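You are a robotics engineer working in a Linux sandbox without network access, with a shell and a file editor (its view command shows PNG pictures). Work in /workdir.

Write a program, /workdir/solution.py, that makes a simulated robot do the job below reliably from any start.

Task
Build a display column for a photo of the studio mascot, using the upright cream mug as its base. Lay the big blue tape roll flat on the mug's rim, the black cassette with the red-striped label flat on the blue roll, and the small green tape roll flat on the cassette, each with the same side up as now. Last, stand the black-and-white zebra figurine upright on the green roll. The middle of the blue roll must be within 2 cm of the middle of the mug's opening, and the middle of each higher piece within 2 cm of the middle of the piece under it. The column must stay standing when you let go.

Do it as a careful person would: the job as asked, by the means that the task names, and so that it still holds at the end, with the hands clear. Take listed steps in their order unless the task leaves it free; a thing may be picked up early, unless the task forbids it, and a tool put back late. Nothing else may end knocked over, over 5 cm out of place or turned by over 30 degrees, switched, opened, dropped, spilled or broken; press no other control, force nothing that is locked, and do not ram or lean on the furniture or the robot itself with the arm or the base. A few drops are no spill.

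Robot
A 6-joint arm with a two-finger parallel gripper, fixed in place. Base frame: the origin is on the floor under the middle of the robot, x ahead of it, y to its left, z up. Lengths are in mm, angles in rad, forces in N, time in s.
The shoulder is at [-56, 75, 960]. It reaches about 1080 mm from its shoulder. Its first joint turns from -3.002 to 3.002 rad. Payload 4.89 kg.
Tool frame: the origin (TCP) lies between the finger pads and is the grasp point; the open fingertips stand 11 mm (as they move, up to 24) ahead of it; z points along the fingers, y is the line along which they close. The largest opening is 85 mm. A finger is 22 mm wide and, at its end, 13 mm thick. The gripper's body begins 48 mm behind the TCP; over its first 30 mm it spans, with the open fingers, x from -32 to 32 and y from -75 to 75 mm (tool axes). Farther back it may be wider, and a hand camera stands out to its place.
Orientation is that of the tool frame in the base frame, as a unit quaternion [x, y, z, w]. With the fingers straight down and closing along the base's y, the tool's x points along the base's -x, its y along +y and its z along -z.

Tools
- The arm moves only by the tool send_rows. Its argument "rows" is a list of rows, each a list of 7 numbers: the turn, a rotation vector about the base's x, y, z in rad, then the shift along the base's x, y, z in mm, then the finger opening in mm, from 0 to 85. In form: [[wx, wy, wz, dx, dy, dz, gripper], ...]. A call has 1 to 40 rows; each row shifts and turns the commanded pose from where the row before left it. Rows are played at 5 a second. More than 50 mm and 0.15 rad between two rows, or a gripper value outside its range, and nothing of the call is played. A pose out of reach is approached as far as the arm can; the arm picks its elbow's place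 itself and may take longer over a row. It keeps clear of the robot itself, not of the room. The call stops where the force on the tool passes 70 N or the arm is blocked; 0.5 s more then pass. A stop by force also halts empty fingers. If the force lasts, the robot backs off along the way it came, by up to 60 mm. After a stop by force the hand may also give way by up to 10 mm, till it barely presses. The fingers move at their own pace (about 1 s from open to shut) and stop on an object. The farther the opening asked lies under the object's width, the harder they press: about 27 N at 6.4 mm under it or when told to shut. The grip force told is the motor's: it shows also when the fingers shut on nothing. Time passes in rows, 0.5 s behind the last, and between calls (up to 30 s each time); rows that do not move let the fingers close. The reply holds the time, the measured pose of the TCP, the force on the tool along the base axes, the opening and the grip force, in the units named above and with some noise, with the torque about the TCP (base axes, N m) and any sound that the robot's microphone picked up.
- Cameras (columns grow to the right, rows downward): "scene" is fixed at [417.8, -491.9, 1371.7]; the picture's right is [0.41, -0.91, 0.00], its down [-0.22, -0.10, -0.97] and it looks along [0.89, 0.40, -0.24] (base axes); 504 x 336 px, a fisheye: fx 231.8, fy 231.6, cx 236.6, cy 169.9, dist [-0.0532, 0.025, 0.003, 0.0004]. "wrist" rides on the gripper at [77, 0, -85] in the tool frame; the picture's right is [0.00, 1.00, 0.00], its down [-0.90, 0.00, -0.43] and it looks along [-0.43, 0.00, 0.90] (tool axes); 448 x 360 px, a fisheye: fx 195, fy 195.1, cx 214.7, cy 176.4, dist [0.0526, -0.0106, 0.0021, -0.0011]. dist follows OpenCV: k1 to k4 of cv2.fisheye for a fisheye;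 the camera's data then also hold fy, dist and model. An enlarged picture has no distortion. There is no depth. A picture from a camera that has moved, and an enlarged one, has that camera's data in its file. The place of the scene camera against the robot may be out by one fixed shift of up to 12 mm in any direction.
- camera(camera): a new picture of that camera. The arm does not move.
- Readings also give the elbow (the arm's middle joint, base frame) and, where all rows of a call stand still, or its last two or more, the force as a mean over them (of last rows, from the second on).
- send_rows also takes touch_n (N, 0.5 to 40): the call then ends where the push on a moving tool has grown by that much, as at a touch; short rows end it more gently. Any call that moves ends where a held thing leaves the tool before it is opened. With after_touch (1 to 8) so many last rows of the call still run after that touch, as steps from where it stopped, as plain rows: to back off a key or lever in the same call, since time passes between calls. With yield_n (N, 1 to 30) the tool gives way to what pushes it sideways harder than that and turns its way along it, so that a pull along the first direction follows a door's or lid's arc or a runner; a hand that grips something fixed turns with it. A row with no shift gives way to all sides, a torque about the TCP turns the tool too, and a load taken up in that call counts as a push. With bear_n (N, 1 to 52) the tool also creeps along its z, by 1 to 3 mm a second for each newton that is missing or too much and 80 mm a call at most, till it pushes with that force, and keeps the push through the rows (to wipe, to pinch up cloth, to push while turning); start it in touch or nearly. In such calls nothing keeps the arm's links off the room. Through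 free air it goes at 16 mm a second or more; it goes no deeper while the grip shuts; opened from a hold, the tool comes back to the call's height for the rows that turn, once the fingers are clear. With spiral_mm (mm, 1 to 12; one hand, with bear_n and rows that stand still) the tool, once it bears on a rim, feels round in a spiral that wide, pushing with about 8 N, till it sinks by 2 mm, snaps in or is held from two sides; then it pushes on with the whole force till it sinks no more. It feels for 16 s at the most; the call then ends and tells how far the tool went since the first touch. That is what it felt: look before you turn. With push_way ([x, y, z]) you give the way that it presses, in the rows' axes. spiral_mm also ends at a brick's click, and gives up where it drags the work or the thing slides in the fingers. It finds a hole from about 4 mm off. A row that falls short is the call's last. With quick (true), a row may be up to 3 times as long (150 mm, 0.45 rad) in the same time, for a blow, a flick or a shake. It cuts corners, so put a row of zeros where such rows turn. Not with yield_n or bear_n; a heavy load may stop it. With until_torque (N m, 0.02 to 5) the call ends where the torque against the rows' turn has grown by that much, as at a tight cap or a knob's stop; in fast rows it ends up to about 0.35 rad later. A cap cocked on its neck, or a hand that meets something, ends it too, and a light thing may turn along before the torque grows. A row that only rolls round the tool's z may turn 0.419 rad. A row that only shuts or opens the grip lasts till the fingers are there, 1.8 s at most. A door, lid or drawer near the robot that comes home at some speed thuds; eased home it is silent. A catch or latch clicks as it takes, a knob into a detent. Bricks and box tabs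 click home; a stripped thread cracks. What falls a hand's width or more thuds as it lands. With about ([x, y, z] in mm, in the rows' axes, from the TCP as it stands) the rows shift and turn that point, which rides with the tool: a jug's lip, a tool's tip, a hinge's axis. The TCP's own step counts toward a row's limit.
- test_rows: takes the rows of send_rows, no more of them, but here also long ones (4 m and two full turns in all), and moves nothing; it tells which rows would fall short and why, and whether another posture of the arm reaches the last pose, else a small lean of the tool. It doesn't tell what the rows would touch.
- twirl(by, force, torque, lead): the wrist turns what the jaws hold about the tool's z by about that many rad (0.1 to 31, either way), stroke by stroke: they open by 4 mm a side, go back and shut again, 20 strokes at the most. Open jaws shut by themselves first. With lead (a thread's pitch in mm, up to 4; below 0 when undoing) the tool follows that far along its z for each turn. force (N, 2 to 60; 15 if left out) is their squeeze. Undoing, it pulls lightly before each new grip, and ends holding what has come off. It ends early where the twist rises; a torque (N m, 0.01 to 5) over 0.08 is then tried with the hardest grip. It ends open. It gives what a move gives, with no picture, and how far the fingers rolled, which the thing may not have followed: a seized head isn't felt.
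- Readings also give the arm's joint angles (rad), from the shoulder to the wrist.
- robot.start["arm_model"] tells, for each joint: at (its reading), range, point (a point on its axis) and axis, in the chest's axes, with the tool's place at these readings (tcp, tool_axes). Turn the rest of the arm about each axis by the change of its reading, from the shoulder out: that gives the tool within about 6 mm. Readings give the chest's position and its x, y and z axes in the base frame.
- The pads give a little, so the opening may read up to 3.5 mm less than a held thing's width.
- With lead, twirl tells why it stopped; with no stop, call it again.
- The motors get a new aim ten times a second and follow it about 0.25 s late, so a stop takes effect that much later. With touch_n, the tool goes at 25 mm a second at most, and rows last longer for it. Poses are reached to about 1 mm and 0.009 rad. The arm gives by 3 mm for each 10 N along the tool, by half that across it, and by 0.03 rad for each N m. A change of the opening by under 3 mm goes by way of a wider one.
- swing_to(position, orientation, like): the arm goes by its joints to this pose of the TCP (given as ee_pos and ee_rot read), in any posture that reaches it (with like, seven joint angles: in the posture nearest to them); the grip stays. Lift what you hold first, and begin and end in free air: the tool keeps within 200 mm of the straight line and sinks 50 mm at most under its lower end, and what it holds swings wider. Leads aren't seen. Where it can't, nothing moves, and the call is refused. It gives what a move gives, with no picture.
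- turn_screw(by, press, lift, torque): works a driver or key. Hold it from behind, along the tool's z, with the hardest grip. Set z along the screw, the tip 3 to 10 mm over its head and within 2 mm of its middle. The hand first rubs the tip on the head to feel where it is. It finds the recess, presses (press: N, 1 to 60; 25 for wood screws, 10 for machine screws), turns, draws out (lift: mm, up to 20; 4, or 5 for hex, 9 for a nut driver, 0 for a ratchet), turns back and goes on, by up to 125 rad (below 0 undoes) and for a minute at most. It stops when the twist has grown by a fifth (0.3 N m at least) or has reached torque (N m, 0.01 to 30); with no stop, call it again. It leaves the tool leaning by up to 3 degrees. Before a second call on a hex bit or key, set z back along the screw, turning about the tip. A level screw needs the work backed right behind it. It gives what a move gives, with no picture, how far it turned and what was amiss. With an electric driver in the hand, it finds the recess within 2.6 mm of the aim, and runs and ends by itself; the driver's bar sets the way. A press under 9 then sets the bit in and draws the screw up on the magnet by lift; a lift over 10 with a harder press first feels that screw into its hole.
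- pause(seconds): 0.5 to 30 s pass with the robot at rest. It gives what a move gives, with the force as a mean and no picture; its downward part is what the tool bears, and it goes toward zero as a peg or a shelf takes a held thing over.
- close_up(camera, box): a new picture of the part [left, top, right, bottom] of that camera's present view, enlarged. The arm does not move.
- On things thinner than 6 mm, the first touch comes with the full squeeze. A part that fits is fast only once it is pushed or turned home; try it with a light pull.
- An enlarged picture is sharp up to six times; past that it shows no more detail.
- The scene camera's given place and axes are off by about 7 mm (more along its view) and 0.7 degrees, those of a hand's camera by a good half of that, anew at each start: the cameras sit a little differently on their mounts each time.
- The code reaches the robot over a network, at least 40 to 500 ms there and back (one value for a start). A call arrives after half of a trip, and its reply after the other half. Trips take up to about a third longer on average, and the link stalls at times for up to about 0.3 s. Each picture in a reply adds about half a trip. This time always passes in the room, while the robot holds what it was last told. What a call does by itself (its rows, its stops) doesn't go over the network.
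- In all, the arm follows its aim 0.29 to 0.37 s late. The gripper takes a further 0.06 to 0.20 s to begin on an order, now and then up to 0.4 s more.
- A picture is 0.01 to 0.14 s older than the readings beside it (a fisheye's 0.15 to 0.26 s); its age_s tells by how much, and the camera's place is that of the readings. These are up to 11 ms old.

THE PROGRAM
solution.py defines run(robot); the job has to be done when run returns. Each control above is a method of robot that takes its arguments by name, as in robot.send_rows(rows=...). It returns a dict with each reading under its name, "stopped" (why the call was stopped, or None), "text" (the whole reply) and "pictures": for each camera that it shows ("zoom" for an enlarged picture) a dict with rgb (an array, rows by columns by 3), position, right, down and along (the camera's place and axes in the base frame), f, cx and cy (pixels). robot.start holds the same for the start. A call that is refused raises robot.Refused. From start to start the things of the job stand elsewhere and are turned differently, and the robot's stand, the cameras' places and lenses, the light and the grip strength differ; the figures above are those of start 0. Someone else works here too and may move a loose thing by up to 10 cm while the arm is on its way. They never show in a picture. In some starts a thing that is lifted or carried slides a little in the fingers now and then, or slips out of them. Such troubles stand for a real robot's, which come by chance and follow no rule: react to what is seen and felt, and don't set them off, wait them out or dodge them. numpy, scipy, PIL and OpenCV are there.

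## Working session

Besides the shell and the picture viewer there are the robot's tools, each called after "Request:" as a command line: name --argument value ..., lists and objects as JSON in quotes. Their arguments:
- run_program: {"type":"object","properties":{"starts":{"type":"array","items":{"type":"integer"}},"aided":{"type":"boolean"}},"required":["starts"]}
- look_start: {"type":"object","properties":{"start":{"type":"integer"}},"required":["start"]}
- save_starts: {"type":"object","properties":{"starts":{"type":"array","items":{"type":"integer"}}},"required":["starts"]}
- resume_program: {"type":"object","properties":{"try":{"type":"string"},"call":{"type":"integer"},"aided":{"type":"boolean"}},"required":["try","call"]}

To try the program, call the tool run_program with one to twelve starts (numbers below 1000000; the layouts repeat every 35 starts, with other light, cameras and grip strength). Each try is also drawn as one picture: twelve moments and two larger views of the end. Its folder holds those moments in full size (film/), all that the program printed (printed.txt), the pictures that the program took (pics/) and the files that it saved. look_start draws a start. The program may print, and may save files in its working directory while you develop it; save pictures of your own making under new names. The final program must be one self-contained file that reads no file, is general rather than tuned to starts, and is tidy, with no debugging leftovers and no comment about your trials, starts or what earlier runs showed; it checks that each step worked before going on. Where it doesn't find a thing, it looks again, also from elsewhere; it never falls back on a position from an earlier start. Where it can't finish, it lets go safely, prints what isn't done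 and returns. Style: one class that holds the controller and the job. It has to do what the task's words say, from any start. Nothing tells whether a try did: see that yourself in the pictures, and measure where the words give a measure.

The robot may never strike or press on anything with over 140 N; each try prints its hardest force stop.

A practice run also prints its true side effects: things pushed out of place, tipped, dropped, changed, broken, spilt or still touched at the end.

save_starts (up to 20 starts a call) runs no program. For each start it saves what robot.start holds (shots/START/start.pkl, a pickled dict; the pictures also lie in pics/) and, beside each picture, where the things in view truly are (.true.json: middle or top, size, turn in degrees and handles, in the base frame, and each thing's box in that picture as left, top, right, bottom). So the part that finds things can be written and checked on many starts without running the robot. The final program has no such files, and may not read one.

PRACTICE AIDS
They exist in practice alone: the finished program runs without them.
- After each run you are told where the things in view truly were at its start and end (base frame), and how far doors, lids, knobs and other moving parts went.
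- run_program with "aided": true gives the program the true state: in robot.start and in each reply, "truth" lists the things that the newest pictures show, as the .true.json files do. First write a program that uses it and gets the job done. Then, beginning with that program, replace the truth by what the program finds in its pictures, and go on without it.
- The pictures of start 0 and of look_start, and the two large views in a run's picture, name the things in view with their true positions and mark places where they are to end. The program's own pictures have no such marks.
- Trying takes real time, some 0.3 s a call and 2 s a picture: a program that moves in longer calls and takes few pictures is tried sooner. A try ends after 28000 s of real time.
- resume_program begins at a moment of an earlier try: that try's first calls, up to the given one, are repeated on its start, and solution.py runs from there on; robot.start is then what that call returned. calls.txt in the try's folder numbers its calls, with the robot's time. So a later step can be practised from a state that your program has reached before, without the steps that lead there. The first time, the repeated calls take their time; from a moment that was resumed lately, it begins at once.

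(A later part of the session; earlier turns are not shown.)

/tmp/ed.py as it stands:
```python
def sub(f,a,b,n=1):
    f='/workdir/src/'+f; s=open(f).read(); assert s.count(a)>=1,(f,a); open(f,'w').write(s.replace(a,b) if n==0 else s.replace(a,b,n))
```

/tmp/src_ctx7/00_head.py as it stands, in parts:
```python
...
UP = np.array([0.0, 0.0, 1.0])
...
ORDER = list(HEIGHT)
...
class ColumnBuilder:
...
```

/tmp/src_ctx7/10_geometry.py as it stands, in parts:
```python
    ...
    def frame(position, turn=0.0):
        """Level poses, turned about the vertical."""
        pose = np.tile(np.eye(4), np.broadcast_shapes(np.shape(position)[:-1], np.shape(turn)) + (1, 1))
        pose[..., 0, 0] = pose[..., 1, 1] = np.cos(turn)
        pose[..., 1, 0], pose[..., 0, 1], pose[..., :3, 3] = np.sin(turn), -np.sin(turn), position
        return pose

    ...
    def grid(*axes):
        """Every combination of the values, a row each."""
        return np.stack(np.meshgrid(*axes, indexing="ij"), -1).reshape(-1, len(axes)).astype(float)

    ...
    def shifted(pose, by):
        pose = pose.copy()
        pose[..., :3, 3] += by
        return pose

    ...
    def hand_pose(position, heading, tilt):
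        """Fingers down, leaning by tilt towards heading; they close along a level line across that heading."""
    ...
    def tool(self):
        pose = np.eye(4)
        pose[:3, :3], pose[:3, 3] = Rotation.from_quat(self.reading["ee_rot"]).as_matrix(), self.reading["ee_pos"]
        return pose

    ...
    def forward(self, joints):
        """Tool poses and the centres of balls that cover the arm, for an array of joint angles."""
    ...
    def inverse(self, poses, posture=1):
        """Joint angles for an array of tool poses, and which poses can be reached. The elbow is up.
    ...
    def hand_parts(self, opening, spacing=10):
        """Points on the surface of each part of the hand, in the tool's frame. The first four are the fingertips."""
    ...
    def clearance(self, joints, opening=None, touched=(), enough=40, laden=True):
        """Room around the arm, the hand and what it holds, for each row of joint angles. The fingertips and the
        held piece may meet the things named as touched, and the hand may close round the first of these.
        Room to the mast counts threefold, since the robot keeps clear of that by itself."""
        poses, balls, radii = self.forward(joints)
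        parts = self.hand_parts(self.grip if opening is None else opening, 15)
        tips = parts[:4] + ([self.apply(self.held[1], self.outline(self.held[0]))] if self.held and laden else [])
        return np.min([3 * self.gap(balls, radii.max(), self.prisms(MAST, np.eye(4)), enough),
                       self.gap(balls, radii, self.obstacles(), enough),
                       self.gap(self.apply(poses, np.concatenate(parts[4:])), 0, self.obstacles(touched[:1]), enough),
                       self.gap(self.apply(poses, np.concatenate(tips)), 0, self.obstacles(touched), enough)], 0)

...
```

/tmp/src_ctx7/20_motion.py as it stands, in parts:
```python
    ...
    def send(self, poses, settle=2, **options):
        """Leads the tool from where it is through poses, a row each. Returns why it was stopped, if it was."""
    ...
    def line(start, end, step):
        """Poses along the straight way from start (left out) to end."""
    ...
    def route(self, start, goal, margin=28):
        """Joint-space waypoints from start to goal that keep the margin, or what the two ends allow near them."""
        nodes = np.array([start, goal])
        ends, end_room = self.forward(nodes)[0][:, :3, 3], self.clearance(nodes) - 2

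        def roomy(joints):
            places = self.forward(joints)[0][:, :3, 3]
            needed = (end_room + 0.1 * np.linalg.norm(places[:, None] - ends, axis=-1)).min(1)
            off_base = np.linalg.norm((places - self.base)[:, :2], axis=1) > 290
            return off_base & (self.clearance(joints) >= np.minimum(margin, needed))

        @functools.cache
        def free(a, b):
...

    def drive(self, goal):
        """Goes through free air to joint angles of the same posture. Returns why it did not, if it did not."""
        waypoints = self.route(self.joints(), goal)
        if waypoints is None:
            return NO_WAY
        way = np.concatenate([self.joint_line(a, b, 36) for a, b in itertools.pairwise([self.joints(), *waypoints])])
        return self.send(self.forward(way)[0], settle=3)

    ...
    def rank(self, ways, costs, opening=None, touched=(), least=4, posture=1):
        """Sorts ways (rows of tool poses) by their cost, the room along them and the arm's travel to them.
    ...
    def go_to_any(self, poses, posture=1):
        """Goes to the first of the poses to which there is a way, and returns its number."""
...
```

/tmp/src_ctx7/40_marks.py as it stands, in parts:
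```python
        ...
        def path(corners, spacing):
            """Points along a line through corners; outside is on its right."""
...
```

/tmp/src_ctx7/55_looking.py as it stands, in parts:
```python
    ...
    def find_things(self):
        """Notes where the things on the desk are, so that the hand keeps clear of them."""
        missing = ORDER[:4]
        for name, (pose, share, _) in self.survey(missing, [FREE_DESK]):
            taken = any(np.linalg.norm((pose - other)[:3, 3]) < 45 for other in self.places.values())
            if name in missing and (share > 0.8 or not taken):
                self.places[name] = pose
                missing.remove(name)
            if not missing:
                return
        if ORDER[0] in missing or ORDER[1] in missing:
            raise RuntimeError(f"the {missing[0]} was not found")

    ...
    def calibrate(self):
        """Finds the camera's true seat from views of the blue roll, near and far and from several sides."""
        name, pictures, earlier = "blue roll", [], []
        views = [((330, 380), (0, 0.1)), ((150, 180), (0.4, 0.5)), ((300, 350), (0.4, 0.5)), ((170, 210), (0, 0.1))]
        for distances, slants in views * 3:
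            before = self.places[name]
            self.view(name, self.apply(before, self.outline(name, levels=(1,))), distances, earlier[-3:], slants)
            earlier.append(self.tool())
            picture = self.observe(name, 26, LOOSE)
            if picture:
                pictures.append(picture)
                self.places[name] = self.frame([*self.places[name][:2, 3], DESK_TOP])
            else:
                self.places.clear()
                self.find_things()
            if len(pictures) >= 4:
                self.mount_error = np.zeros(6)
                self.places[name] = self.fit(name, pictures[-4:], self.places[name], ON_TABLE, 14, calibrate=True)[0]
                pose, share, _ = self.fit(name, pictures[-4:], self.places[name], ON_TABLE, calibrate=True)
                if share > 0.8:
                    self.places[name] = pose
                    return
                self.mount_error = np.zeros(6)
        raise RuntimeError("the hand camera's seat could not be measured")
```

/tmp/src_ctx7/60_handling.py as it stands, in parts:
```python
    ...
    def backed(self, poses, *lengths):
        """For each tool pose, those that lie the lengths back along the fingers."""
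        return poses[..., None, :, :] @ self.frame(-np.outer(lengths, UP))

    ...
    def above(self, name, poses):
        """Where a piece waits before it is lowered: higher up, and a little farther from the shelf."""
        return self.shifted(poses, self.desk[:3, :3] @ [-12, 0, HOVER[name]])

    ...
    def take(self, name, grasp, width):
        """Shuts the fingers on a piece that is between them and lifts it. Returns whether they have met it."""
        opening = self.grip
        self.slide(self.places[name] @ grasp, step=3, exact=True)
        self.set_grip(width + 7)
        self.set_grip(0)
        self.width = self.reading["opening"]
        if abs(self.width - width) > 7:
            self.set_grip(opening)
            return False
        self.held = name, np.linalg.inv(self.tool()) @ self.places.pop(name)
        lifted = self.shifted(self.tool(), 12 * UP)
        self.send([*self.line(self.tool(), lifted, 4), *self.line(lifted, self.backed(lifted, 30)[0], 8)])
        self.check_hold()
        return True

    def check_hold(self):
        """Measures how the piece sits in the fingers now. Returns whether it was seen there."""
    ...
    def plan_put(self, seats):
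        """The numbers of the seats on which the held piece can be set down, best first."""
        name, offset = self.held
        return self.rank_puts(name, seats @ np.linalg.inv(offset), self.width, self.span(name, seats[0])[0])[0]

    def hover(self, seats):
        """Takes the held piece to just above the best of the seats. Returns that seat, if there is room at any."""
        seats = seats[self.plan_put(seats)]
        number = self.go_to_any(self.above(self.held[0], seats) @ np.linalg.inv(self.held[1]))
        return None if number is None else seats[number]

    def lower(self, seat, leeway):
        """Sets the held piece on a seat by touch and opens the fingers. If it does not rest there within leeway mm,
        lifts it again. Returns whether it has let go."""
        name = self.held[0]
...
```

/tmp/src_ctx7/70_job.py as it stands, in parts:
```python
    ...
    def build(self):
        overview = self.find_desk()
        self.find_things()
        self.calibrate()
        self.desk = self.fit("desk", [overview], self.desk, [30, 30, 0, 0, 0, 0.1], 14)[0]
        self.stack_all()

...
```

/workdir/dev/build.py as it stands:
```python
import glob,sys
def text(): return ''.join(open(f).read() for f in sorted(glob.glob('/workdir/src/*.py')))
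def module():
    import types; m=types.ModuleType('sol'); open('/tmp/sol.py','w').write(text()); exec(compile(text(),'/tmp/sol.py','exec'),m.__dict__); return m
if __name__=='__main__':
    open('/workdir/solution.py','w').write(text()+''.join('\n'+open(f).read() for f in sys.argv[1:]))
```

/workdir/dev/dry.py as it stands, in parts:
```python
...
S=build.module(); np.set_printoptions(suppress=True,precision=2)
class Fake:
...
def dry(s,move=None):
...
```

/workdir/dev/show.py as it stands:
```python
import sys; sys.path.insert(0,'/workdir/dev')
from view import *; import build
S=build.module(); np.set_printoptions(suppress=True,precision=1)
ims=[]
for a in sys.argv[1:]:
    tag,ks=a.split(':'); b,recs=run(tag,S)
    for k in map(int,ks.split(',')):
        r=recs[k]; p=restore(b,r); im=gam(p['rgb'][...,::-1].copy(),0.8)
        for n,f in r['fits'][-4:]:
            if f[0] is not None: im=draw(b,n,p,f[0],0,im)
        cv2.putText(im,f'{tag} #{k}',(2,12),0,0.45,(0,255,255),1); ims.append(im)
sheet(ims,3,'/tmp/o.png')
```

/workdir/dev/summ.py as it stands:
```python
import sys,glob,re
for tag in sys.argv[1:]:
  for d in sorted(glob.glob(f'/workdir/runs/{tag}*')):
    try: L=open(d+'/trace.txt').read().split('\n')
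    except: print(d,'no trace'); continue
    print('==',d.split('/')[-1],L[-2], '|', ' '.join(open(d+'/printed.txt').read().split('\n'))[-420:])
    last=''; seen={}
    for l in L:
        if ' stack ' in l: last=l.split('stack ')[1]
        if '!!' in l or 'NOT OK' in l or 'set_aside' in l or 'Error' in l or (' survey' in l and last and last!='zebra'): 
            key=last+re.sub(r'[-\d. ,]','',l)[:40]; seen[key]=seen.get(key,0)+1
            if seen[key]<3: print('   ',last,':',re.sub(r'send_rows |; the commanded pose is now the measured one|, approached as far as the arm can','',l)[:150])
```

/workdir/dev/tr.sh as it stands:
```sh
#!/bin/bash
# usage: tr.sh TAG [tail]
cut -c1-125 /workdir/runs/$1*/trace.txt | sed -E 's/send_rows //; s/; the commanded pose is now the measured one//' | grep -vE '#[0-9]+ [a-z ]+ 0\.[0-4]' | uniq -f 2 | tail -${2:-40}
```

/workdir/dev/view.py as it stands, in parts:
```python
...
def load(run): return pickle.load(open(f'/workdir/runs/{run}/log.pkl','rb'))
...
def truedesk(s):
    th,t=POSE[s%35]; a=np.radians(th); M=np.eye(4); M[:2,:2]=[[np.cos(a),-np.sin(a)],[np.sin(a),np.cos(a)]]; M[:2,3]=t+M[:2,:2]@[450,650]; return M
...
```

Request:
run_program --starts '[3,10,14,15,18,20]' --aided true

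```text
start 3: the program ran to its end; ended at 305 s after 143 calls; force stops 0; side effects: none; picture: runs/029_start3/film.png
truly, at the start (base frame, mm): masking tape middle [764.0, 1.0, 812.0], turned 41.0 degrees; mug middle [614.0, -99.0, 847.0], turned -96.0 degrees; cassette middle [875.0, 78.0, 804.0], turned -135.0 degrees; insulating tape middle [865.0, -118.0, 809.0], turned 97.0 degrees; zebra figurine middle [402.0, -706.0, 1056.0], turned -157.0 degrees
truly, at the end (base frame, mm): masking tape middle [616.0, -83.0, 907.0], turned 12.0 degrees; mug middle [614.0, -99.0, 847.0], turned -96.0 degrees; cassette middle [616.0, -83.0, 924.0], turned -150.0 degrees; insulating tape middle [615.0, -82.0, 938.0], turned 85.0 degrees; zebra figurine middle [618.0, -74.0, 991.0], turned -110.0 degrees
truly, parts that move: interface level dial turns from 0 (shut) to 270 (open) degrees: 130 at the start, 130 to 130 on the way, 130 at the end; piano c 2 key turns from 0 (shut) to 3 (open) degrees: -0 at the start, -0 to -0 on the way, -0 at the end; piano d 2 key turns from 0 (shut) to 3 (open) degrees: -0 at the start, -0 to -0 on the way, -0 at the end; piano e 2 key turns from 0 (shut) to 3 (open) degrees: -0 at the start, -0 to -0 on the way, -0 at the end; interface link button slides from 0 (shut) to 2 (open) mm: -0 at the start, -0 to -0 on the way, -0 at the end; interface cut button slides from 0 (shut) to 2 (open) mm: -0 at the start, -0 to -0 on the way, -0 at the end; interface 48v button slides from 0 (shut) to 2 (open) mm: -0 at the start, -0 to -0 on the way, -0 at the end; interface mute button slides from 0 (shut) to 2 (open) mm: -0 at the start, -0 to -0 on the way, -0 at the end
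The column stands.

start 10: the program ran to its end; ended at 382 s after 157 calls; force stops 0; side effects: none; picture: runs/029_start10/film.png
truly, at the start (base frame, mm): masking tape middle [730.0, -35.0, 812.0], turned 134.0 degrees; mug middle [621.0, -127.0, 847.0], turned 130.0 degrees; cassette middle [798.0, 100.0, 804.0], turned -135.0 degrees; insulating tape middle [916.0, -112.0, 809.0], turned -42.0 degrees; zebra figurine middle [402.0, -706.0, 1056.0], turned -157.0 degrees
truly, at the end (base frame, mm): masking tape middle [633.0, -142.0, 907.0], turned 123.0 degrees; mug middle [621.0, -127.0, 847.0], turned 130.0 degrees; cassette middle [634.0, -142.0, 924.0], turned -121.0 degrees; insulating tape middle [634.0, -141.0, 938.0], turned -60.0 degrees; zebra figurine middle [638.0, -136.0, 991.0], turned -120.0 degrees
truly, parts that move: interface level dial turns from 0 (shut) to 270 (open) degrees: 130 at the start, 130 to 130 on the way, 130 at the end; piano c 2 key turns from 0 (shut) to 3 (open) degrees: -0 at the start, -0 to -0 on the way, -0 at the end; piano d 2 key turns from 0 (shut) to 3 (open) degrees: -0 at the start, -0 to -0 on the way, -0 at the end; piano e 2 key turns from 0 (shut) to 3 (open) degrees: -0 at the start, -0 to -0 on the way, -0 at the end; interface link button slides from 0 (shut) to 2 (open) mm: -0 at the start, -0 to -0 on the way, -0 at the end; interface cut button slides from 0 (shut) to 2 (open) mm: -0 at the start, -0 to -0 on the way, -0 at the end; interface 48v button slides from 0 (shut) to 2 (open) mm: -0 at the start, -0 to -0 on the way, -0 at the end; interface mute button slides from 0 (shut) to 2 (open) mm: -0 at the start, -0 to -0 on the way, -0 at the end
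Trying again: the cassette slipped out of the fingers.
The column stands.

start 14: the program ran to its end; ended at 264 s after 136 calls; force stops 0; side effects: none; picture: runs/029_start14/film.png
truly, at the start (base frame, mm): masking tape middle [730.0, 16.0, 812.0], turned 145.0 degrees; mug middle [628.0, -115.0, 847.0], turned 122.0 degrees; cassette middle [824.0, 121.0, 804.0], turned -135.0 degrees; insulating tape middle [907.0, -4.0, 809.0], turned 102.0 degrees; zebra figurine middle [402.0, -706.0, 1056.0], turned -157.0 degrees
truly, at the end (base frame, mm): masking tape middle [639.0, -131.0, 907.0], turned 132.0 degrees; mug middle [628.0, -115.0, 847.0], turned 122.0 degrees; cassette middle [639.0, -130.0, 924.0], turned -120.0 degrees; insulating tape middle [639.0, -129.0, 938.0], turned 84.0 degrees; zebra figurine middle [644.0, -121.0, 991.0], turned -119.0 degrees
truly, parts that move: interface cut button slides from 0 (shut) to 2 (open) mm: -0 at the start, -0 to -0 on the way, -0 at the end; interface 48v button slides from 0 (shut) to 2 (open) mm: -0 at the start, -0 to -0 on the way, -0 at the end; interface mute button slides from 0 (shut) to 2 (open) mm: -0 at the start, -0 to -0 on the way, -0 at the end; interface phase button slides from 0 (shut) to 2 (open) mm: -0 at the start, -0 to -0 on the way, -0 at the end; interface pad button slides from 0 (shut) to 2 (open) mm: -0 at the start, -0 to -0 on the way, -0 at the end; interface level dial turns from 0 (shut) to 270 (open) degrees: 130 at the start, 130 to 130 on the way, 130 at the end; interface link button slides from 0 (shut) to 2 (open) mm: -0 at the start, -0 to -0 on the way, -0 at the end; recorder record button slides from 0 (shut) to 2 (open)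 mm: -0 at the start, -0 to -0 on the way, -0 at the end
The column stands.

start 15: the program ran to its end; ended at 204 s after 96 calls; force stops 0; side effects: mug tipped; mug was pushed out of place; picture: runs/029_start15/film.png
truly, at the start (base frame, mm): masking tape middle [469.0, 152.0, 812.0], turned 19.0 degrees; mug middle [511.0, -20.0, 847.0], turned 62.0 degrees; cassette middle [585.0, 264.0, 804.0], turned -90.0 degrees; insulating tape middle [707.0, 228.0, 809.0], turned -111.0 degrees; zebra figurine middle [734.0, -565.0, 1056.0], turned -112.0 degrees; controller volume knob middle [647.0, -321.0, 877.0], turned to 100.0 degrees (shut 0.0, open 270.0); computer middle [890.0, -248.0, 1221.0], turned -90.0 degrees; space bar middle [487.0, -256.0, 807.0], slid to -0.0 (shut 0.0, open 2.0); wooden shim middle [745.0, -65.0, 973.0], turned -104.0 degrees
truly, at the end (base frame, mm): masking tape middle [472.0, 400.0, 812.0], turned 34.0 degrees; mug middle [464.0, 9.0, 831.0], turned 33.0 degrees; cassette middle [585.0, 264.0, 804.0], turned -90.0 degrees; insulating tape middle [707.0, 228.0, 809.0], turned -111.0 degrees; zebra figurine middle [734.0, -565.0, 1056.0], turned -112.0 degrees; wooden shim middle [745.0, -65.0, 973.0], turned -104.0 degrees
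truly, parts that move: controller volume knob turns from 0 (shut) to 270 (open) degrees: 100 at the start, 100 to 100 on the way, 100 at the end; space bar slides from 0 (shut) to 2 (open) mm: -0 at the start, -0 to -0 on the way, -0 at the end; interface level dial turns from 0 (shut) to 270 (open) degrees: 130 at the start, 130 to 130 on the way, 130 at the end; piano c 2 key turns from 0 (shut) to 3 (open) degrees: -0 at the start, -0 to -0 on the way, -0 at the end; piano d 2 key turns from 0 (shut) to 3 (open) degrees: -0 at the start, -0 to -0 on the way, -0 at the end; piano e 2 key turns from 0 (shut) to 3 (open) degrees: -0 at the start, -0 to -0 on the way, -0 at the end; interface link button slides from 0 (shut) to 2 (open) mm: -0 at the start, -0 to -0 on the way, -0 at the end; interface cut button slides from 0 (shut) to 2 (open) mm: -0 at the start, -0 to -0 on the way, -0 at the end
Stopped: the mug was not found.
Not done: blue roll, cassette, green roll, zebra not on the column.

start 18: the program ran to its end; ended at 318 s after 160 calls; force stops 0; side effects: none; picture: runs/029_start18/film.png
truly, at the start (base frame, mm): masking tape middle [778.0, -56.0, 812.0], turned -135.0 degrees; mug middle [669.0, -159.0, 847.0], turned 111.0 degrees; cassette middle [902.0, -1.0, 804.0], turned -135.0 degrees; insulating tape middle [889.0, -225.0, 809.0], turned -148.0 degrees; zebra figurine middle [437.0, -741.0, 1056.0], turned -157.0 degrees
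truly, at the end (base frame, mm): masking tape middle [675.0, -175.0, 907.0], turned -137.0 degrees; mug middle [669.0, -159.0, 847.0], turned 111.0 degrees; cassette middle [675.0, -176.0, 924.0], turned -120.0 degrees; insulating tape middle [675.0, -175.0, 938.0], turned -145.0 degrees; zebra figurine middle [680.0, -168.0, 991.0], turned -111.0 degrees
truly, parts that move: recorder new button slides from 0 (shut) to 2 (open) mm: -0 at the start, -0 to -0 on the way, -0 at the end; interface level dial turns from 0 (shut) to 270 (open) degrees: 130 at the start, 130 to 130 on the way, 130 at the end; interface link button slides from 0 (shut) to 2 (open) mm: -0 at the start, -0 to -0 on the way, -0 at the end; interface cut button slides from 0 (shut) to 2 (open) mm: -0 at the start, -0 to -0 on the way, -0 at the end; interface 48v button slides from 0 (shut) to 2 (open) mm: -0 at the start, -0 to -0 on the way, -0 at the end; recorder record button slides from 0 (shut) to 2 (open) mm: -0 at the start, -0 to -0 on the way, -0 at the end; interface mute button slides from 0 (shut) to 2 (open) mm: -0 at the start, -0 to -0 on the way, -0 at the end; interface phase button slides from 0 (shut) to 2 (open) mm: -0 at the start, -0 to -0 on the way, -0 at the end
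The column stands.

start 20: the program ran to its end; ended at 272 s after 139 calls; force stops 0; side effects: none; picture: runs/029_start20/film.png
truly, at the start (base frame, mm): masking tape middle [723.0, 2.0, 812.0], turned -155.0 degrees; mug middle [628.0, -136.0, 847.0], turned 45.0 degrees; cassette middle [897.0, 1.0, 804.0], turned -135.0 degrees; insulating tape middle [870.0, 138.0, 809.0], turned 89.0 degrees; zebra figurine middle [402.0, -706.0, 1056.0], turned -157.0 degrees
truly, at the end (base frame, mm): masking tape middle [616.0, -149.0, 907.0], turned -157.0 degrees; mug middle [628.0, -136.0, 847.0], turned 45.0 degrees; cassette middle [617.0, -149.0, 924.0], turned -150.0 degrees; insulating tape middle [616.0, -149.0, 938.0], turned 60.0 degrees; zebra figurine middle [621.0, -143.0, 991.0], turned -120.0 degrees
truly, parts that move: interface level dial turns from 0 (shut) to 270 (open) degrees: 130 at the start, 130 to 130 on the way, 130 at the end; piano c 2 key turns from 0 (shut) to 3 (open) degrees: -0 at the start, -0 to -0 on the way, -0 at the end; piano d 2 key turns from 0 (shut) to 3 (open) degrees: -0 at the start, -0 to -0 on the way, -0 at the end; piano e 2 key turns from 0 (shut) to 3 (open) degrees: -0 at the start, -0 to -0 on the way, -0 at the end; interface link button slides from 0 (shut) to 2 (open) mm: -0 at the start, -0 to -0 on the way, -0 at the end; interface cut button slides from 0 (shut) to 2 (open) mm: -0 at the start, -0 to -0 on the way, -0 at the end; interface 48v button slides from 0 (shut) to 2 (open) mm: -0 at the start, -0 to -0 on the way, -0 at the end; recorder record button slides from 0 (shut) to 2 (open) mm: -0 at the start, -0 to -0 on the way, -0 at the end
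The column stands.
```

```bash
cd /workdir/dev; ./tr.sh 029_start15 70; cat summ.py >/dev/null; python3 summ.py 029
```

```text
0 0 find_desk
0 0   #-1 blue roll 0.69 61 err [2.8, -1.0, 0.0] tilt 0.0/0
2 5   #0 blue roll 0.89 78 err [4.2, -0.2, 0.0] tilt 0.0/0
2 5   #0 desk 0.94 60 zebra at [-2.1  0.9]
2 5 survey
4 10   #1 mug 0.71 46 err [5.4, 3.7, 0.0] tilt 0.0/0
5 10   #2 blue roll 1.0 88 err [4.2, 0.8, 0.0] tilt 0.0/0
5 10   #2 cassette 0.86 107 err [2.7, -0.7, 0.0] tilt 0.0/0
7 10   #4 cassette 0.83 10 err [253.9, -320.7, 8.7] tilt 180.0/0
7 10   #4 cassette 0.83 10 err [253.8, -320.7, 8.7] tilt 180.0/0
8 10   #5 green roll 0.98 63 err [2.6, 0.7, 0.0] tilt 0.0/0
9 10   #6 mug 0.56 15 err [377.6, 376.0, 0.0] tilt 0.0/0
9 10 calibrate
11 28   #7 blue roll 1.0 88 err [3.4, 0.9, -2.2] tilt 0.7/0
13 34 survey
15 38   #9 blue roll 1.0 88 err [4.3, -0.4, 0.0] tilt 0.0/0
16 38   #10 cassette 0.87 108 err [2.5, -2.5, 0.0] tilt 0.0/0
19 38   #13 green roll 1.0 64 err [2.6, -1.2, 0.0] tilt 0.0/0
20 38   #14 cassette 0.67 12 err [234.8, 198.6, 8.7] tilt 180.0/0
20 38   #14 cassette 0.67 12 err [234.8, 198.8, 8.7] tilt 180.0/0
22 57   #15 mug 1.0 58 err [3.9, 5.4, 0.0] tilt 0.0/0
23 57   #16 mug 0.58 14 err [40.0, 368.2, 0.0] tilt 0.0/0
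25 57   #18 mug 1.0 1 err [316.5, -71.0, 0.0] tilt 0.0/0
29 69   #21 blue roll 1.0 70 err [-3.1, -1.4, -3.6] tilt 0.5/0
31 79   #22 blue roll 1.0 71 err [0.0, 3.3, -2.9] tilt 0.8/0
33 83   #23 blue roll 1.0 70 err [3.5, 0.7, -2.4] tilt 0.8/0
33 83   #23 blue roll 0.79 208 err [0.5, -0.1, 0.0] tilt 0.0/0
35 90   #24 blue roll 1.0 69 err [0.8, -3.6, -3.3] tilt 0.6/0
35 90   #24 blue roll 1.0 278 err [0.3, -0.1, 0.0] tilt 0.0/0
35 90  mount [0.6, -1.8, -4.8, -0.0, -0.1, 0.1]
35 90   #24 desk 0.98 50 zebra at [2.6 1.3]
35 90 check_column
35 90 locate mug
37 95   #25 mug 0.87 52 err [1.0, 0.5, 0.0] tilt 0.0/0
37 95 stack blue roll
37 95 locate blue roll
39 98   #26 blue roll 1.0 72 err [0.4, -0.1, 0.0] tilt 0.0/0
39 98 pick blue roll
42 109   #27 blue roll 1.0 65 err [0.4, -0.3, 0.0] tilt 0.0/0
45 115   #28 blue roll 1.0 62 err [0.2, -0.1, 0.0] tilt 0.0/0
51 126   #29 blue roll 1.0 50 err [-0.2, -0.4, 0.5] tilt 0.6/0
51 126  held 19.8 tilt 0.1 [-0.1, 0.2, 2.2, 2.3, 1.6, 0.7]
51 126 put
52 126   #30 blue roll 1.0 50 err [-0.2, -0.4, 0.5] tilt 0.6/0
52 126 hover
53 132 column_stayed
54 132  NOT stayed
54 132 check_column
54 132 locate mug
60 141   #35 mug 1.0 9 err [186.8, -0.0, 31.0] tilt 0.0/89
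63 147 survey
68 152   #41 mug 1.0 5 err [340.0, 65.1, 31.0] tilt 0.0/89
80 171   #51 mug 0.62 16 err [6.4, 131.1, 31.0] tilt 0.0/89
84 171 stand_clear
84 171 set_aside
84 171 hover
86 179   #56 blue roll 0.84 47 err [-0.5, 0.7, 1.5] tilt 4.8/0
86 179   #56 blue roll 1.0 57 err [-0.2, -0.3, 0.6] tilt 0.1/0
86 179   #56 blue roll 1.0 57 err [-0.2, -0.4, 0.5] tilt 0.1/0
86 179 lower
91 190   touch [501.7, 435.0, 833.5] [0.5, -0.1, -1.5] [0.03, -0.05, 0.02]
92 190   #57 blue roll 1.0 58 err [-0.5, 0.2, 0.3] tilt 0.4/0
94 194  ok [-0.4, -0.4, -0.1] 33.8
96 204 end cpu 51
== 029_start10 157 382 end cpu 71 | Trying again: the cassette slipped out of the fingers. The column stands. 
    cassette : 65 165 !! stopped in row 6: the held thing left the tool [750.8, 6.0, 919.4] 25.2 [0.2, 0.0, -0.3] []
== 029_start14 136 264 end cpu 55 | The column stands. 
== 029_start15 96 204 end cpu 51 | Stopped: the mug was not found. Not done: blue roll, cassette, green roll, zebra not on the column. 
    blue roll : 63 147 survey
    blue roll : 84 171 set_aside
== 029_start18 160 318 end cpu 72 | The column stands. 
== 029_start20 139 272 end cpu 62 | The column stands. 
== 029_start3 143 305 end cpu 56 | The column stands. 
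```

View /workdir/runs/029_start15/film.png

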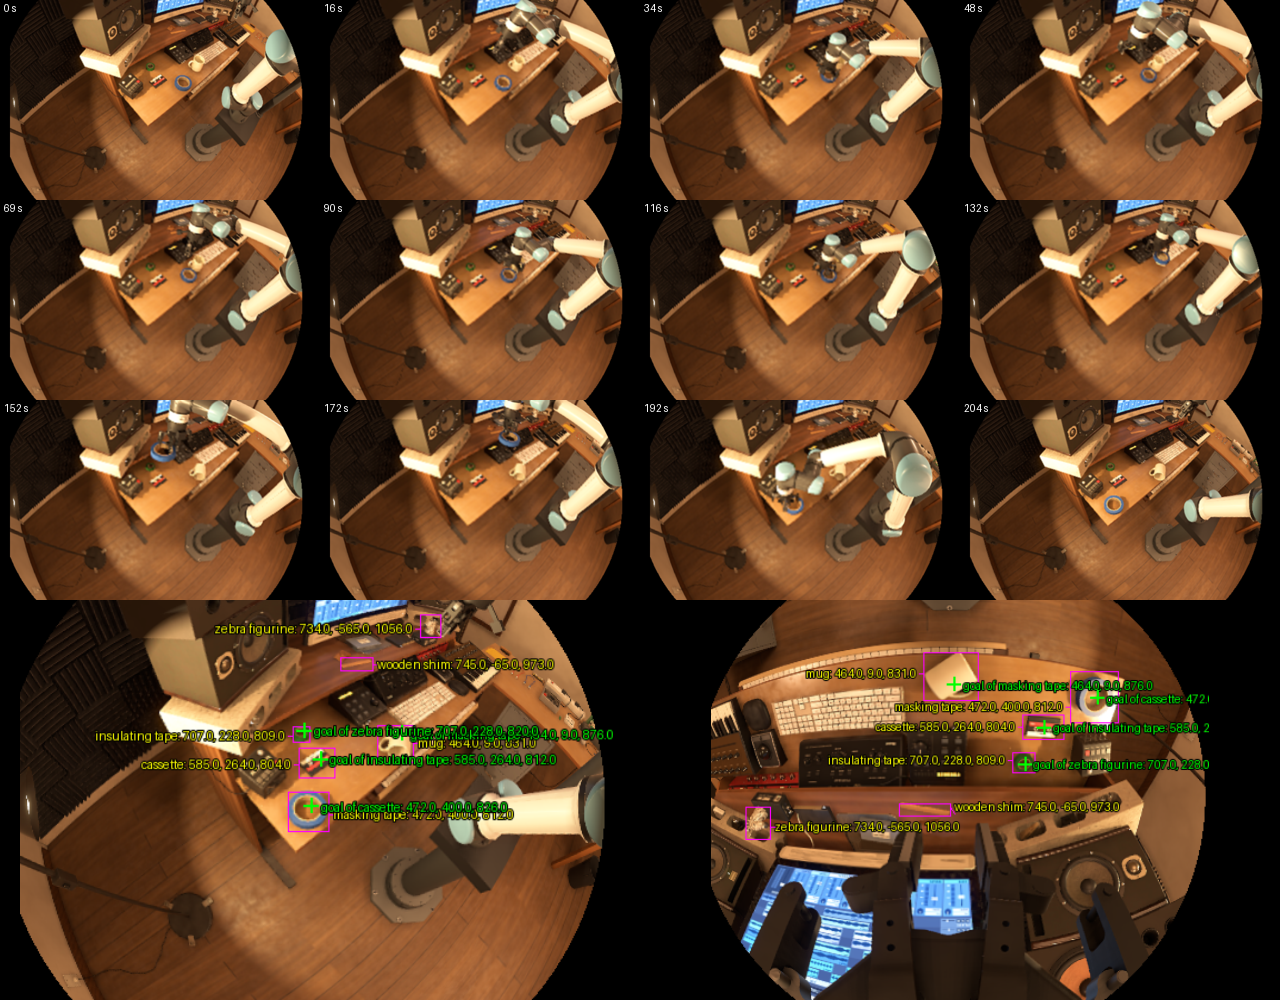

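```bash
cd /workdir/dev; cat > /tmp/a.py <<'E'
import sys,pickle,numpy as np
sys.path.insert(0,'/workdir/dev'); import build
M=build.module(); np.set_printoptions(precision=1,suppress=True,linewidth=160)
start,recs=pickle.load(open('/workdir/runs/029_start15/log.pkl','rb'))[:2]
notes=pickle.load(open('/workdir/runs/029_start15/notes.pkl','rb'))
r=recs[30]
class R: pass
rb=R(); rb.start=start
b=M.ColumnBuilder(rb); b.reading=r['reading']; b.places=dict(r['places']); b.held=r['held']; b.desk=r['desk']; b.grip=r['grip']; b.width=r['width']
print({k:v[:3,3] for k,v in b.places.items()}, b.tool()[:3,3], r['truth']['mug'], r['truth']['blue roll'])
from scipy.spatial.transform import Rotation
for n,kw,x in notes:
    if n==53:
        P=b.tool()
        for row in kw['rows']:
            P=P.copy(); P[:3,:3]=Rotation.from_rotvec(row[:3]).as_matrix()@P[:3,:3]; P[:3,3]+=row[3:6]
            j=b.inverse(P)[0]
            h=P@b.held[1]
            print(P[:3,3],h[:3,3],np.round(np.degrees(np.linalg.norm(row[:3])),1),b.clearance(j[None]))
        print(x['text'])
E
python3 /tmp/a.py; python3 show.py 029_start15:25,29,30,31
```

```text
{'cassette': array([587.5, 261.5, 800. ]), 'green roll': array([709.6, 226.8, 800. ]), 'mug': array([503.1, -36.2, 800. ])} [520.7 109.2 870.3] {'name': 'mug', 'centre': [511.0, -20.0, 847.0], 'size': [116.0, 78.0, 95.0], 'yaw': 62.0, 'tilt': 0, 'foot_top_z': [800.0, 895.0], 'handles': [[536.0, 27.0, 855.0]]} {'name': 'masking tape', 'centre': [490.0, 75.0, 855.0], 'size': [112.0, 112.0, 25.0], 'yaw': 19.0, 'tilt': 0, 'foot_top_z': [842.0, 868.0]}
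[529.6 107.5 884.4] [496.2  75.3 856.5] 4.3 [-20.9]
[537.9 106.4 898.7] [502.2  76.9 870.8] 4.2 [-16.9]
[539.5  75.9 908.5] [502.5  47.9 880.5] 2.4 [-9.5]
[538.8  45.7 918.1] [500.8  19.3 890.1] 2.4 [-4.7]
[536.   16.  927.6] [496.9  -8.8 899.6] 2.4 [4.7]
[531.2 -13.1 937. ] [491.1 -36.2 909. ] 2.4 [14.8]
[531.2 -13.1 937. ] [491.1 -36.2 909. ] 0.0 [14.8]
[531.2 -13.1 937. ] [491.1 -36.2 909. ] 0.0 [14.8]
[531.2 -13.1 937. ] [491.1 -36.2 909. ] 0.0 [14.8]
clock: 131.7
ee_pos: [532.8, -14.0, 937.4]
ee_rot: [0.498, 0.867, 0.003, -0.003]
wrist_force: [0.8, -0.1, -0.2]
mean force: [-0.34, -0.05, -0.85]
ft_torque: [0.01, -0.03, -0.02]
opening: 19.8
gripper_force: 31.8
joint angles: [-0.321, 0.047, 0.0, 2.072, 2.114, 1.562, 0.721]
elbow: [78.6, -2.0, 1386.5]
joints allow a turn about the tool's z of: [2.269, -3.665]
chest position: [-0.2, -0.2, 960.0]
chest axes: [[1.0, 0.0, 0.0], [0.0, 1.0, 0.0], [0.0, 0.0, 1.0]]
```

View /tmp/o.png

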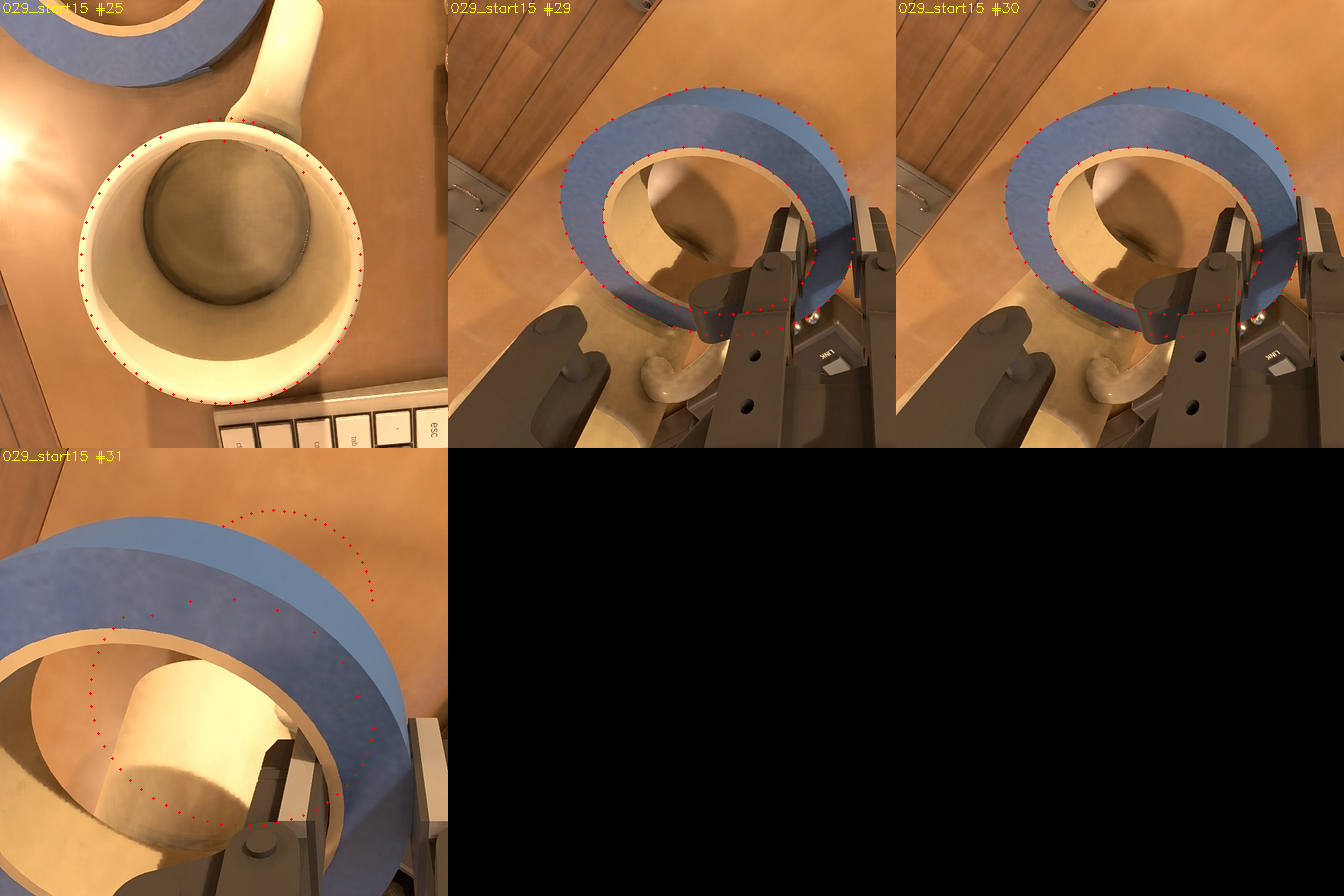

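```bash
cd /workdir; cat > /tmp/e14.py <<'E'
import sys; sys.path.insert(0,'/tmp')
from ed import sub
sub('20_motion.py','''self.forward(nodes)[0][:, :3, 3], self.clearance(nodes) - 2
''','''self.forward(nodes)[0][:, :3, 3], np.maximum(self.clearance(nodes) - 2, 0)
''')
sub('20_motion.py','''    def drive(self, goal):
        """Goes through free air to joint angles of the same posture. Returns why it did not, if it did not."""
''','''    def lift_clear(self):
        """Lifts the hand out of a tight spot, slanting away from whatever stands close."""
        headings, slants = self.grid(np.arange(12) * np.pi / 6, (0, 0.45, 0.9, 1.2)).T
        back = -self.hand_pose(0 * UP, headings, slants)[:, None, :3, 2]
        ways = self.frame(np.cumsum([3, 4, 5, 7, 8, 9, 10, 10])[:, None] * back) @ self.tool()
        joints, reached = self.inverse(ways, np.sign(self.joints()[4]))
        room = self.clearance(joints.reshape(-1, 6), enough=20).reshape(reached.shape)
        self.send(ways[np.argmax(np.where(reached, room, -20).mean(1) - slants)])

    def drive(self, goal):
        """Goes through free air to joint angles of the same posture. Returns why it did not, if it did not."""
        for _ in range(2):
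            if self.clearance(self.joints()[None])[0] < 1:
                self.lift_clear()
''')
sub('60_handling.py','''        lifted = self.shifted(self.tool(), 12 * UP)
        self.send([*self.line(self.tool(), lifted, 4), *self.line(lifted, self.backed(lifted, 30)[0], 8)])
        self.check_hold()
        return True
''','''        self.lift_clear()
        self.check_hold()
        return True
''')
sub('60_handling.py','''        seats = seats[self.plan_put(seats)]
        number = self.go_to_any(self.above(self.held[0], seats) @ np.linalg.inv(self.held[1]))
''','''        seats = seats[self.plan_put(seats)]
        poses = self.above(self.held[0], seats) @ np.linalg.inv(self.held[1])
        rise = (poses[:1] - self.tool())[:, 2, 3] + 12
        raised = self.frame(np.outer(rise[rise > 30], UP)) @ self.tool()
        self.go_to_any(raised[self.rank(raised[:, None], 0 * rise, least=20)[0]])
        number = self.go_to_any(poses)
''')
sub('55_looking.py','''            taken = any(np.linalg.norm((pose - other)[:3, 3]) < 45 for other in self.places.values())
            if name in missing and (share > 0.8 or not taken):
''','''            others = [self.places[other] for other in ORDER[:4] if other not in missing]
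            taken = any(np.linalg.norm((pose - other)[:3, 3]) < 45 for other in others)
            if name in missing and (share > 0.8 or not taken):
''')
sub('55_looking.py','''                self.places.clear()
''','')
E
python3 /tmp/e14.py; cd dev; cat dry.py | head -120
```

```text
import sys,time,types; sys.path.insert(0,'/workdir/dev')
from view import *; import build
S=build.module(); np.set_printoptions(suppress=True,precision=2)
class Fake:
    Refused=KeyError
    def __init__(s,st): s.start=st; s.t=0; s.calls=0; s.low=99
    def put(s,P,post,op):
        j=s.b.inverse(P,post)[0]
        return {'ee_pos':P[:3,3],'ee_rot':Rot.from_matrix(P[:3,:3]).as_quat(),'joint angles':np.insert(j,2,0),'opening':op,'stopped':None,'text':'','wrist_force':[0,0,0]}
    def send_rows(s,rows,**k):
        b=s.b; P=b.tool(); s.t+=len(rows)/5+.7; s.calls+=1
        for r in rows:
            assert np.linalg.norm(r[3:6])<=50 and np.linalg.norm(r[:3])<=.15,r
            P[:3,:3]=Rot.from_rotvec(r[:3]).as_matrix()@P[:3,:3]; P[:3,3]+=r[3:6]
        x=s.put(P,np.sign(b.joints()[4]),max(b.grip,s.w))
        if k.get('touch_n')==2.5 and b.held: x=s.put(b.shifted(b.tool(),-4*S.UP),np.sign(b.joints()[4]),max(b.grip,s.w)); x['stopped']='touch'
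        return x
    def swing_to(s,position,orientation,like):
        P=np.eye(4); P[:3,:3]=Rot.from_quat(orientation).as_matrix(); P[:3,3]=position; return s.put(P,np.sign(like[5]),s.b.grip)
def dry(s,move=None):
    R=Fake(start(s)); b=S.ColumnBuilder(R); R.b=b; R.w=0; D=truedesk(s); T=truths(s%35); T['zebra']=D@b.frame([328,-1077,1013],np.radians(68)); T.setdefault('green roll',D@b.frame([350,-250,800]))
    if move: move(b,D,T)
    log=[]
    def find_desk(): b.send(b.forward(b.joint_line(b.joints(),b.inverse(b.lookout(np.arctan2(*(T['blue roll'][:3,3]-b.base)[1::-1])))[0],36))[0]); b.desk=D
    def scan(names,spots):
        inside=lambda n:np.linalg.norm(spots-T[n][:3,3],axis=1).min()<12
        if 'zebra' in names: log.append('scan%d'%np.linalg.norm((b.tool()@b.mount-T['zebra'])[:3,3]))
        return [(n,(T[n],.9,99)) for n in names if inside(n)]
    b.find_desk=find_desk; b.scan=scan; b.observe=lambda *a:True; b.check_hold=b.column_stayed=lambda:True; b.fit=lambda n,p,pose,*a,**k:(pose,1,99)
    def approach(n,_f=b.approach):
        g,w=_f(n); R.w=w; z=g[:3,2]
        log.append('%s t%.0f'%(n[:4],np.degrees(np.arccos(-z[2])))+(' w%d h%.0f d%.0f'%(w,np.degrees(np.arctan2(-g[0,1],g[1,1])),b.tip_length(44)+(g[:3,3]-[0,0,16])@z) if n=='zebra' else '')); return g,w
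    def route(*a,_f=b.route):
        r=_f(*a)
        if r is None: log.append('NOROUTE')
        return r
    def pull(n,_f=b.pull_out): R.w=0; log.append('pull'); return _f(n)
    def turn(_f=b.turn_over): log.append('turn'); _f(); log.append('t%.0f'%np.degrees(np.arccos(-b.held[1][2,2])))
    b.turn_over=turn; b.approach=approach; b.route=route; b.pull_out=pull
    S.print=lambda x:log.append(x[:60]) if 'Not done' not in x else 0
    t=time.time(); b.work(); print(s,*log,'sim%d cpu%d'%(R.t,time.time()-t),sep=' | ',flush=True); return b
if __name__=='__main__':
    for s in map(int,sys.argv[1:]): dry(s)
```

```bash
cd /workdir/dev; cat > /tmp/d2.py <<'E'
import sys; sys.path.insert(0,'/workdir/dev')
import dry; from dry import *
def mv(name,d):
    def f(b,D,T):
        v=(T[name]-T['mug'])[:3,3]; T[name]=T[name].copy(); T[name][:3,3]=T['mug'][:3,3]+d*v/np.linalg.norm(v)
        def lc(_f=b.lift_clear):
            a=b.tool()[:3,3]; c=b.clearance(b.joints()[None]); _f(); print('   lift',b.held and b.held[0],b.tool()[:3,3]-a,c,b.clearance(b.joints()[None]))
        b.lift_clear=lc
    return f
k=int(sys.argv[1])
for s,n,d in [[(15,'blue roll',100),(3,'cassette',95)],[(20,'blue roll',98),(19,'green roll',85),(21,'green roll',200)]][k]: dry(s,mv(n,d))
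E
(python3 /tmp/d2.py 0 > /tmp/d2a.txt 2>&1 &) ; python3 /tmp/d2.py 1; sleep 5; cat /tmp/d2a.txt
```

```text
   lift blue roll [26.1  45.2  20.29] [-9.] [17.46]
   lift cassette [ 0.  0. 56.] [-4.7] [37.37]
   lift green roll [ 0.  0. 56.] [-4.18] [40.]
   lift zebra [ 0.  0. 56.] [-0.] [40.]
20 | blue t7 | cass t0 | gree t0 | scan383 | zebr t0 w34 h0 d-24 | The column stands. | sim194 cpu33
   lift blue roll [ 0.  0. 56.] [-0.] [40.]
   lift cassette [ 0.  0. 56.] [-4.7] [40.]
19 | blue t0 | cass t0 | pull | Trying again: there is no room to get at the green roll. | pull | Trying again: there is no room to get at the green roll. | pull | Trying again: there is no room to get at the green roll. | pull | Trying again: there is no room to get at the green roll. | pull | Trying again: there is no room to get at the green roll. | pull | Trying again: there is no room to get at the green roll. | pull | Trying again: there is no room to get at the green roll. | pull | Trying again: there is no room to get at the green roll. | pull | Trying again: there is no room to get at the green roll. | pull | Trying again: there is no room to get at the green roll. | pull | Trying again: there is no room to get at the green roll. | pull | Trying again: there is no room to get at the green roll. | pull | Trying again: there is no room to get at the green roll. | pull | Trying again: there is no room to get at the green roll. | Stopped: too many things went wrong. | sim190 cpu365
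   lift blue roll [-21.09  12.18  50.43] [0.] [33.27]
   lift cassette [ 0.  0. 56.] [-4.7] [28.86]
   lift green roll [ 0.  0. 56.] [-4.18] [40.]
   lift zebra [-12.18  21.09  50.43] [-0.] [40.]
21 | blue t0 | cass t0 | pull | gree t0 | scan400 | zebr t72 w44 h-120 d5 | The column stands. | sim215 cpu25
   lift blue roll [ 0.   52.19 20.29] [-9.] [18.69]
   lift cassette [ 0.  0. 56.] [-4.67] [40.]
   lift green roll [ 0.  0. 56.] [-4.18] [40.]
   lift zebra [ 0.  0. 56.] [0.] [40.]
15 | blue t7 | cass t6 | pull | gree t0 | scan400 | zebr t65 w44 h-65 d12 | The column stands. | sim217 cpu42
   lift blue roll [ 0.  0. 56.] [-0.] [36.4]
   lift cassette [45.2  26.1  20.29] [-4.41] [15.83]
   lift green roll [ 0.  0. 56.] [-3.71] [26.93]
   lift zebra [ 0.  0. 56.] [-0.] [40.]
3 | blue t0 | cass t17 | gree t23 | scan399 | zebr t0 w34 h0 d-24 | The column stands. | sim195 cpu29
```

```bash
cd /workdir; python3 - <<'E'
import sys; sys.path.insert(0,'/tmp')
from ed import sub
sub('10_geometry.py','self.hand_parts(self.grip if opening is None else opening, 15)','self.hand_parts(self.reading["opening"] if opening is None else opening, 15)')
E
cd dev; cat > /tmp/r.py <<'E'
import sys; sys.path.insert(0,'/workdir/dev')
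from dry import *
for s in range(35):
    R=Fake(start(s)); b=S.ColumnBuilder(R); D=truedesk(s); z=D@[328,-1077,1013,1]
    loc=np.linalg.inv(D)@[*b.base,1]
    d=np.linalg.norm(z[:3]-b.base)
    if d>1000: print(s,round(d),'shoulder in desk frame',loc[:3].round(),'dir',np.degrees(np.arctan2(loc[1]+1077,loc[0]-328)).round())
E
python3 /tmp/r.py
```

```text
1 1269 shoulder in desk frame [-340.    0.  960.] dir 122.0
2 1175 shoulder in desk frame [-391. -149.  960.] dir 128.0
6 1289 shoulder in desk frame [-458.  -57.  960.] dir 128.0
8 1142 shoulder in desk frame [-558. -358.  960.] dir 141.0
13 1269 shoulder in desk frame [-341.    0.  960.] dir 122.0
17 1059 shoulder in desk frame [-551. -489.  960.] dir 146.0
19 1096 shoulder in desk frame [-491. -350.  960.] dir 138.0
21 1104 shoulder in desk frame [-341. -200.  960.] dir 127.0
22 1369 shoulder in desk frame [-459.   42.  960.] dir 125.0
25 1058 shoulder in desk frame [-551. -490.  960.] dir 146.0
27 1082 shoulder in desk frame [-509. -393.  960.] dir 141.0
29 1308 shoulder in desk frame [-240.  100.  960.] dir 116.0
```

```bash
cd /workdir/dev; python3 build.py x_log.py; python3 dry.py 12
```

```text
12 | blue t0 | cass t0 | pull | gree t0 | scan399 | zebr t65 w44 h-15 d12 | The column stands. | sim257 cpu24
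```

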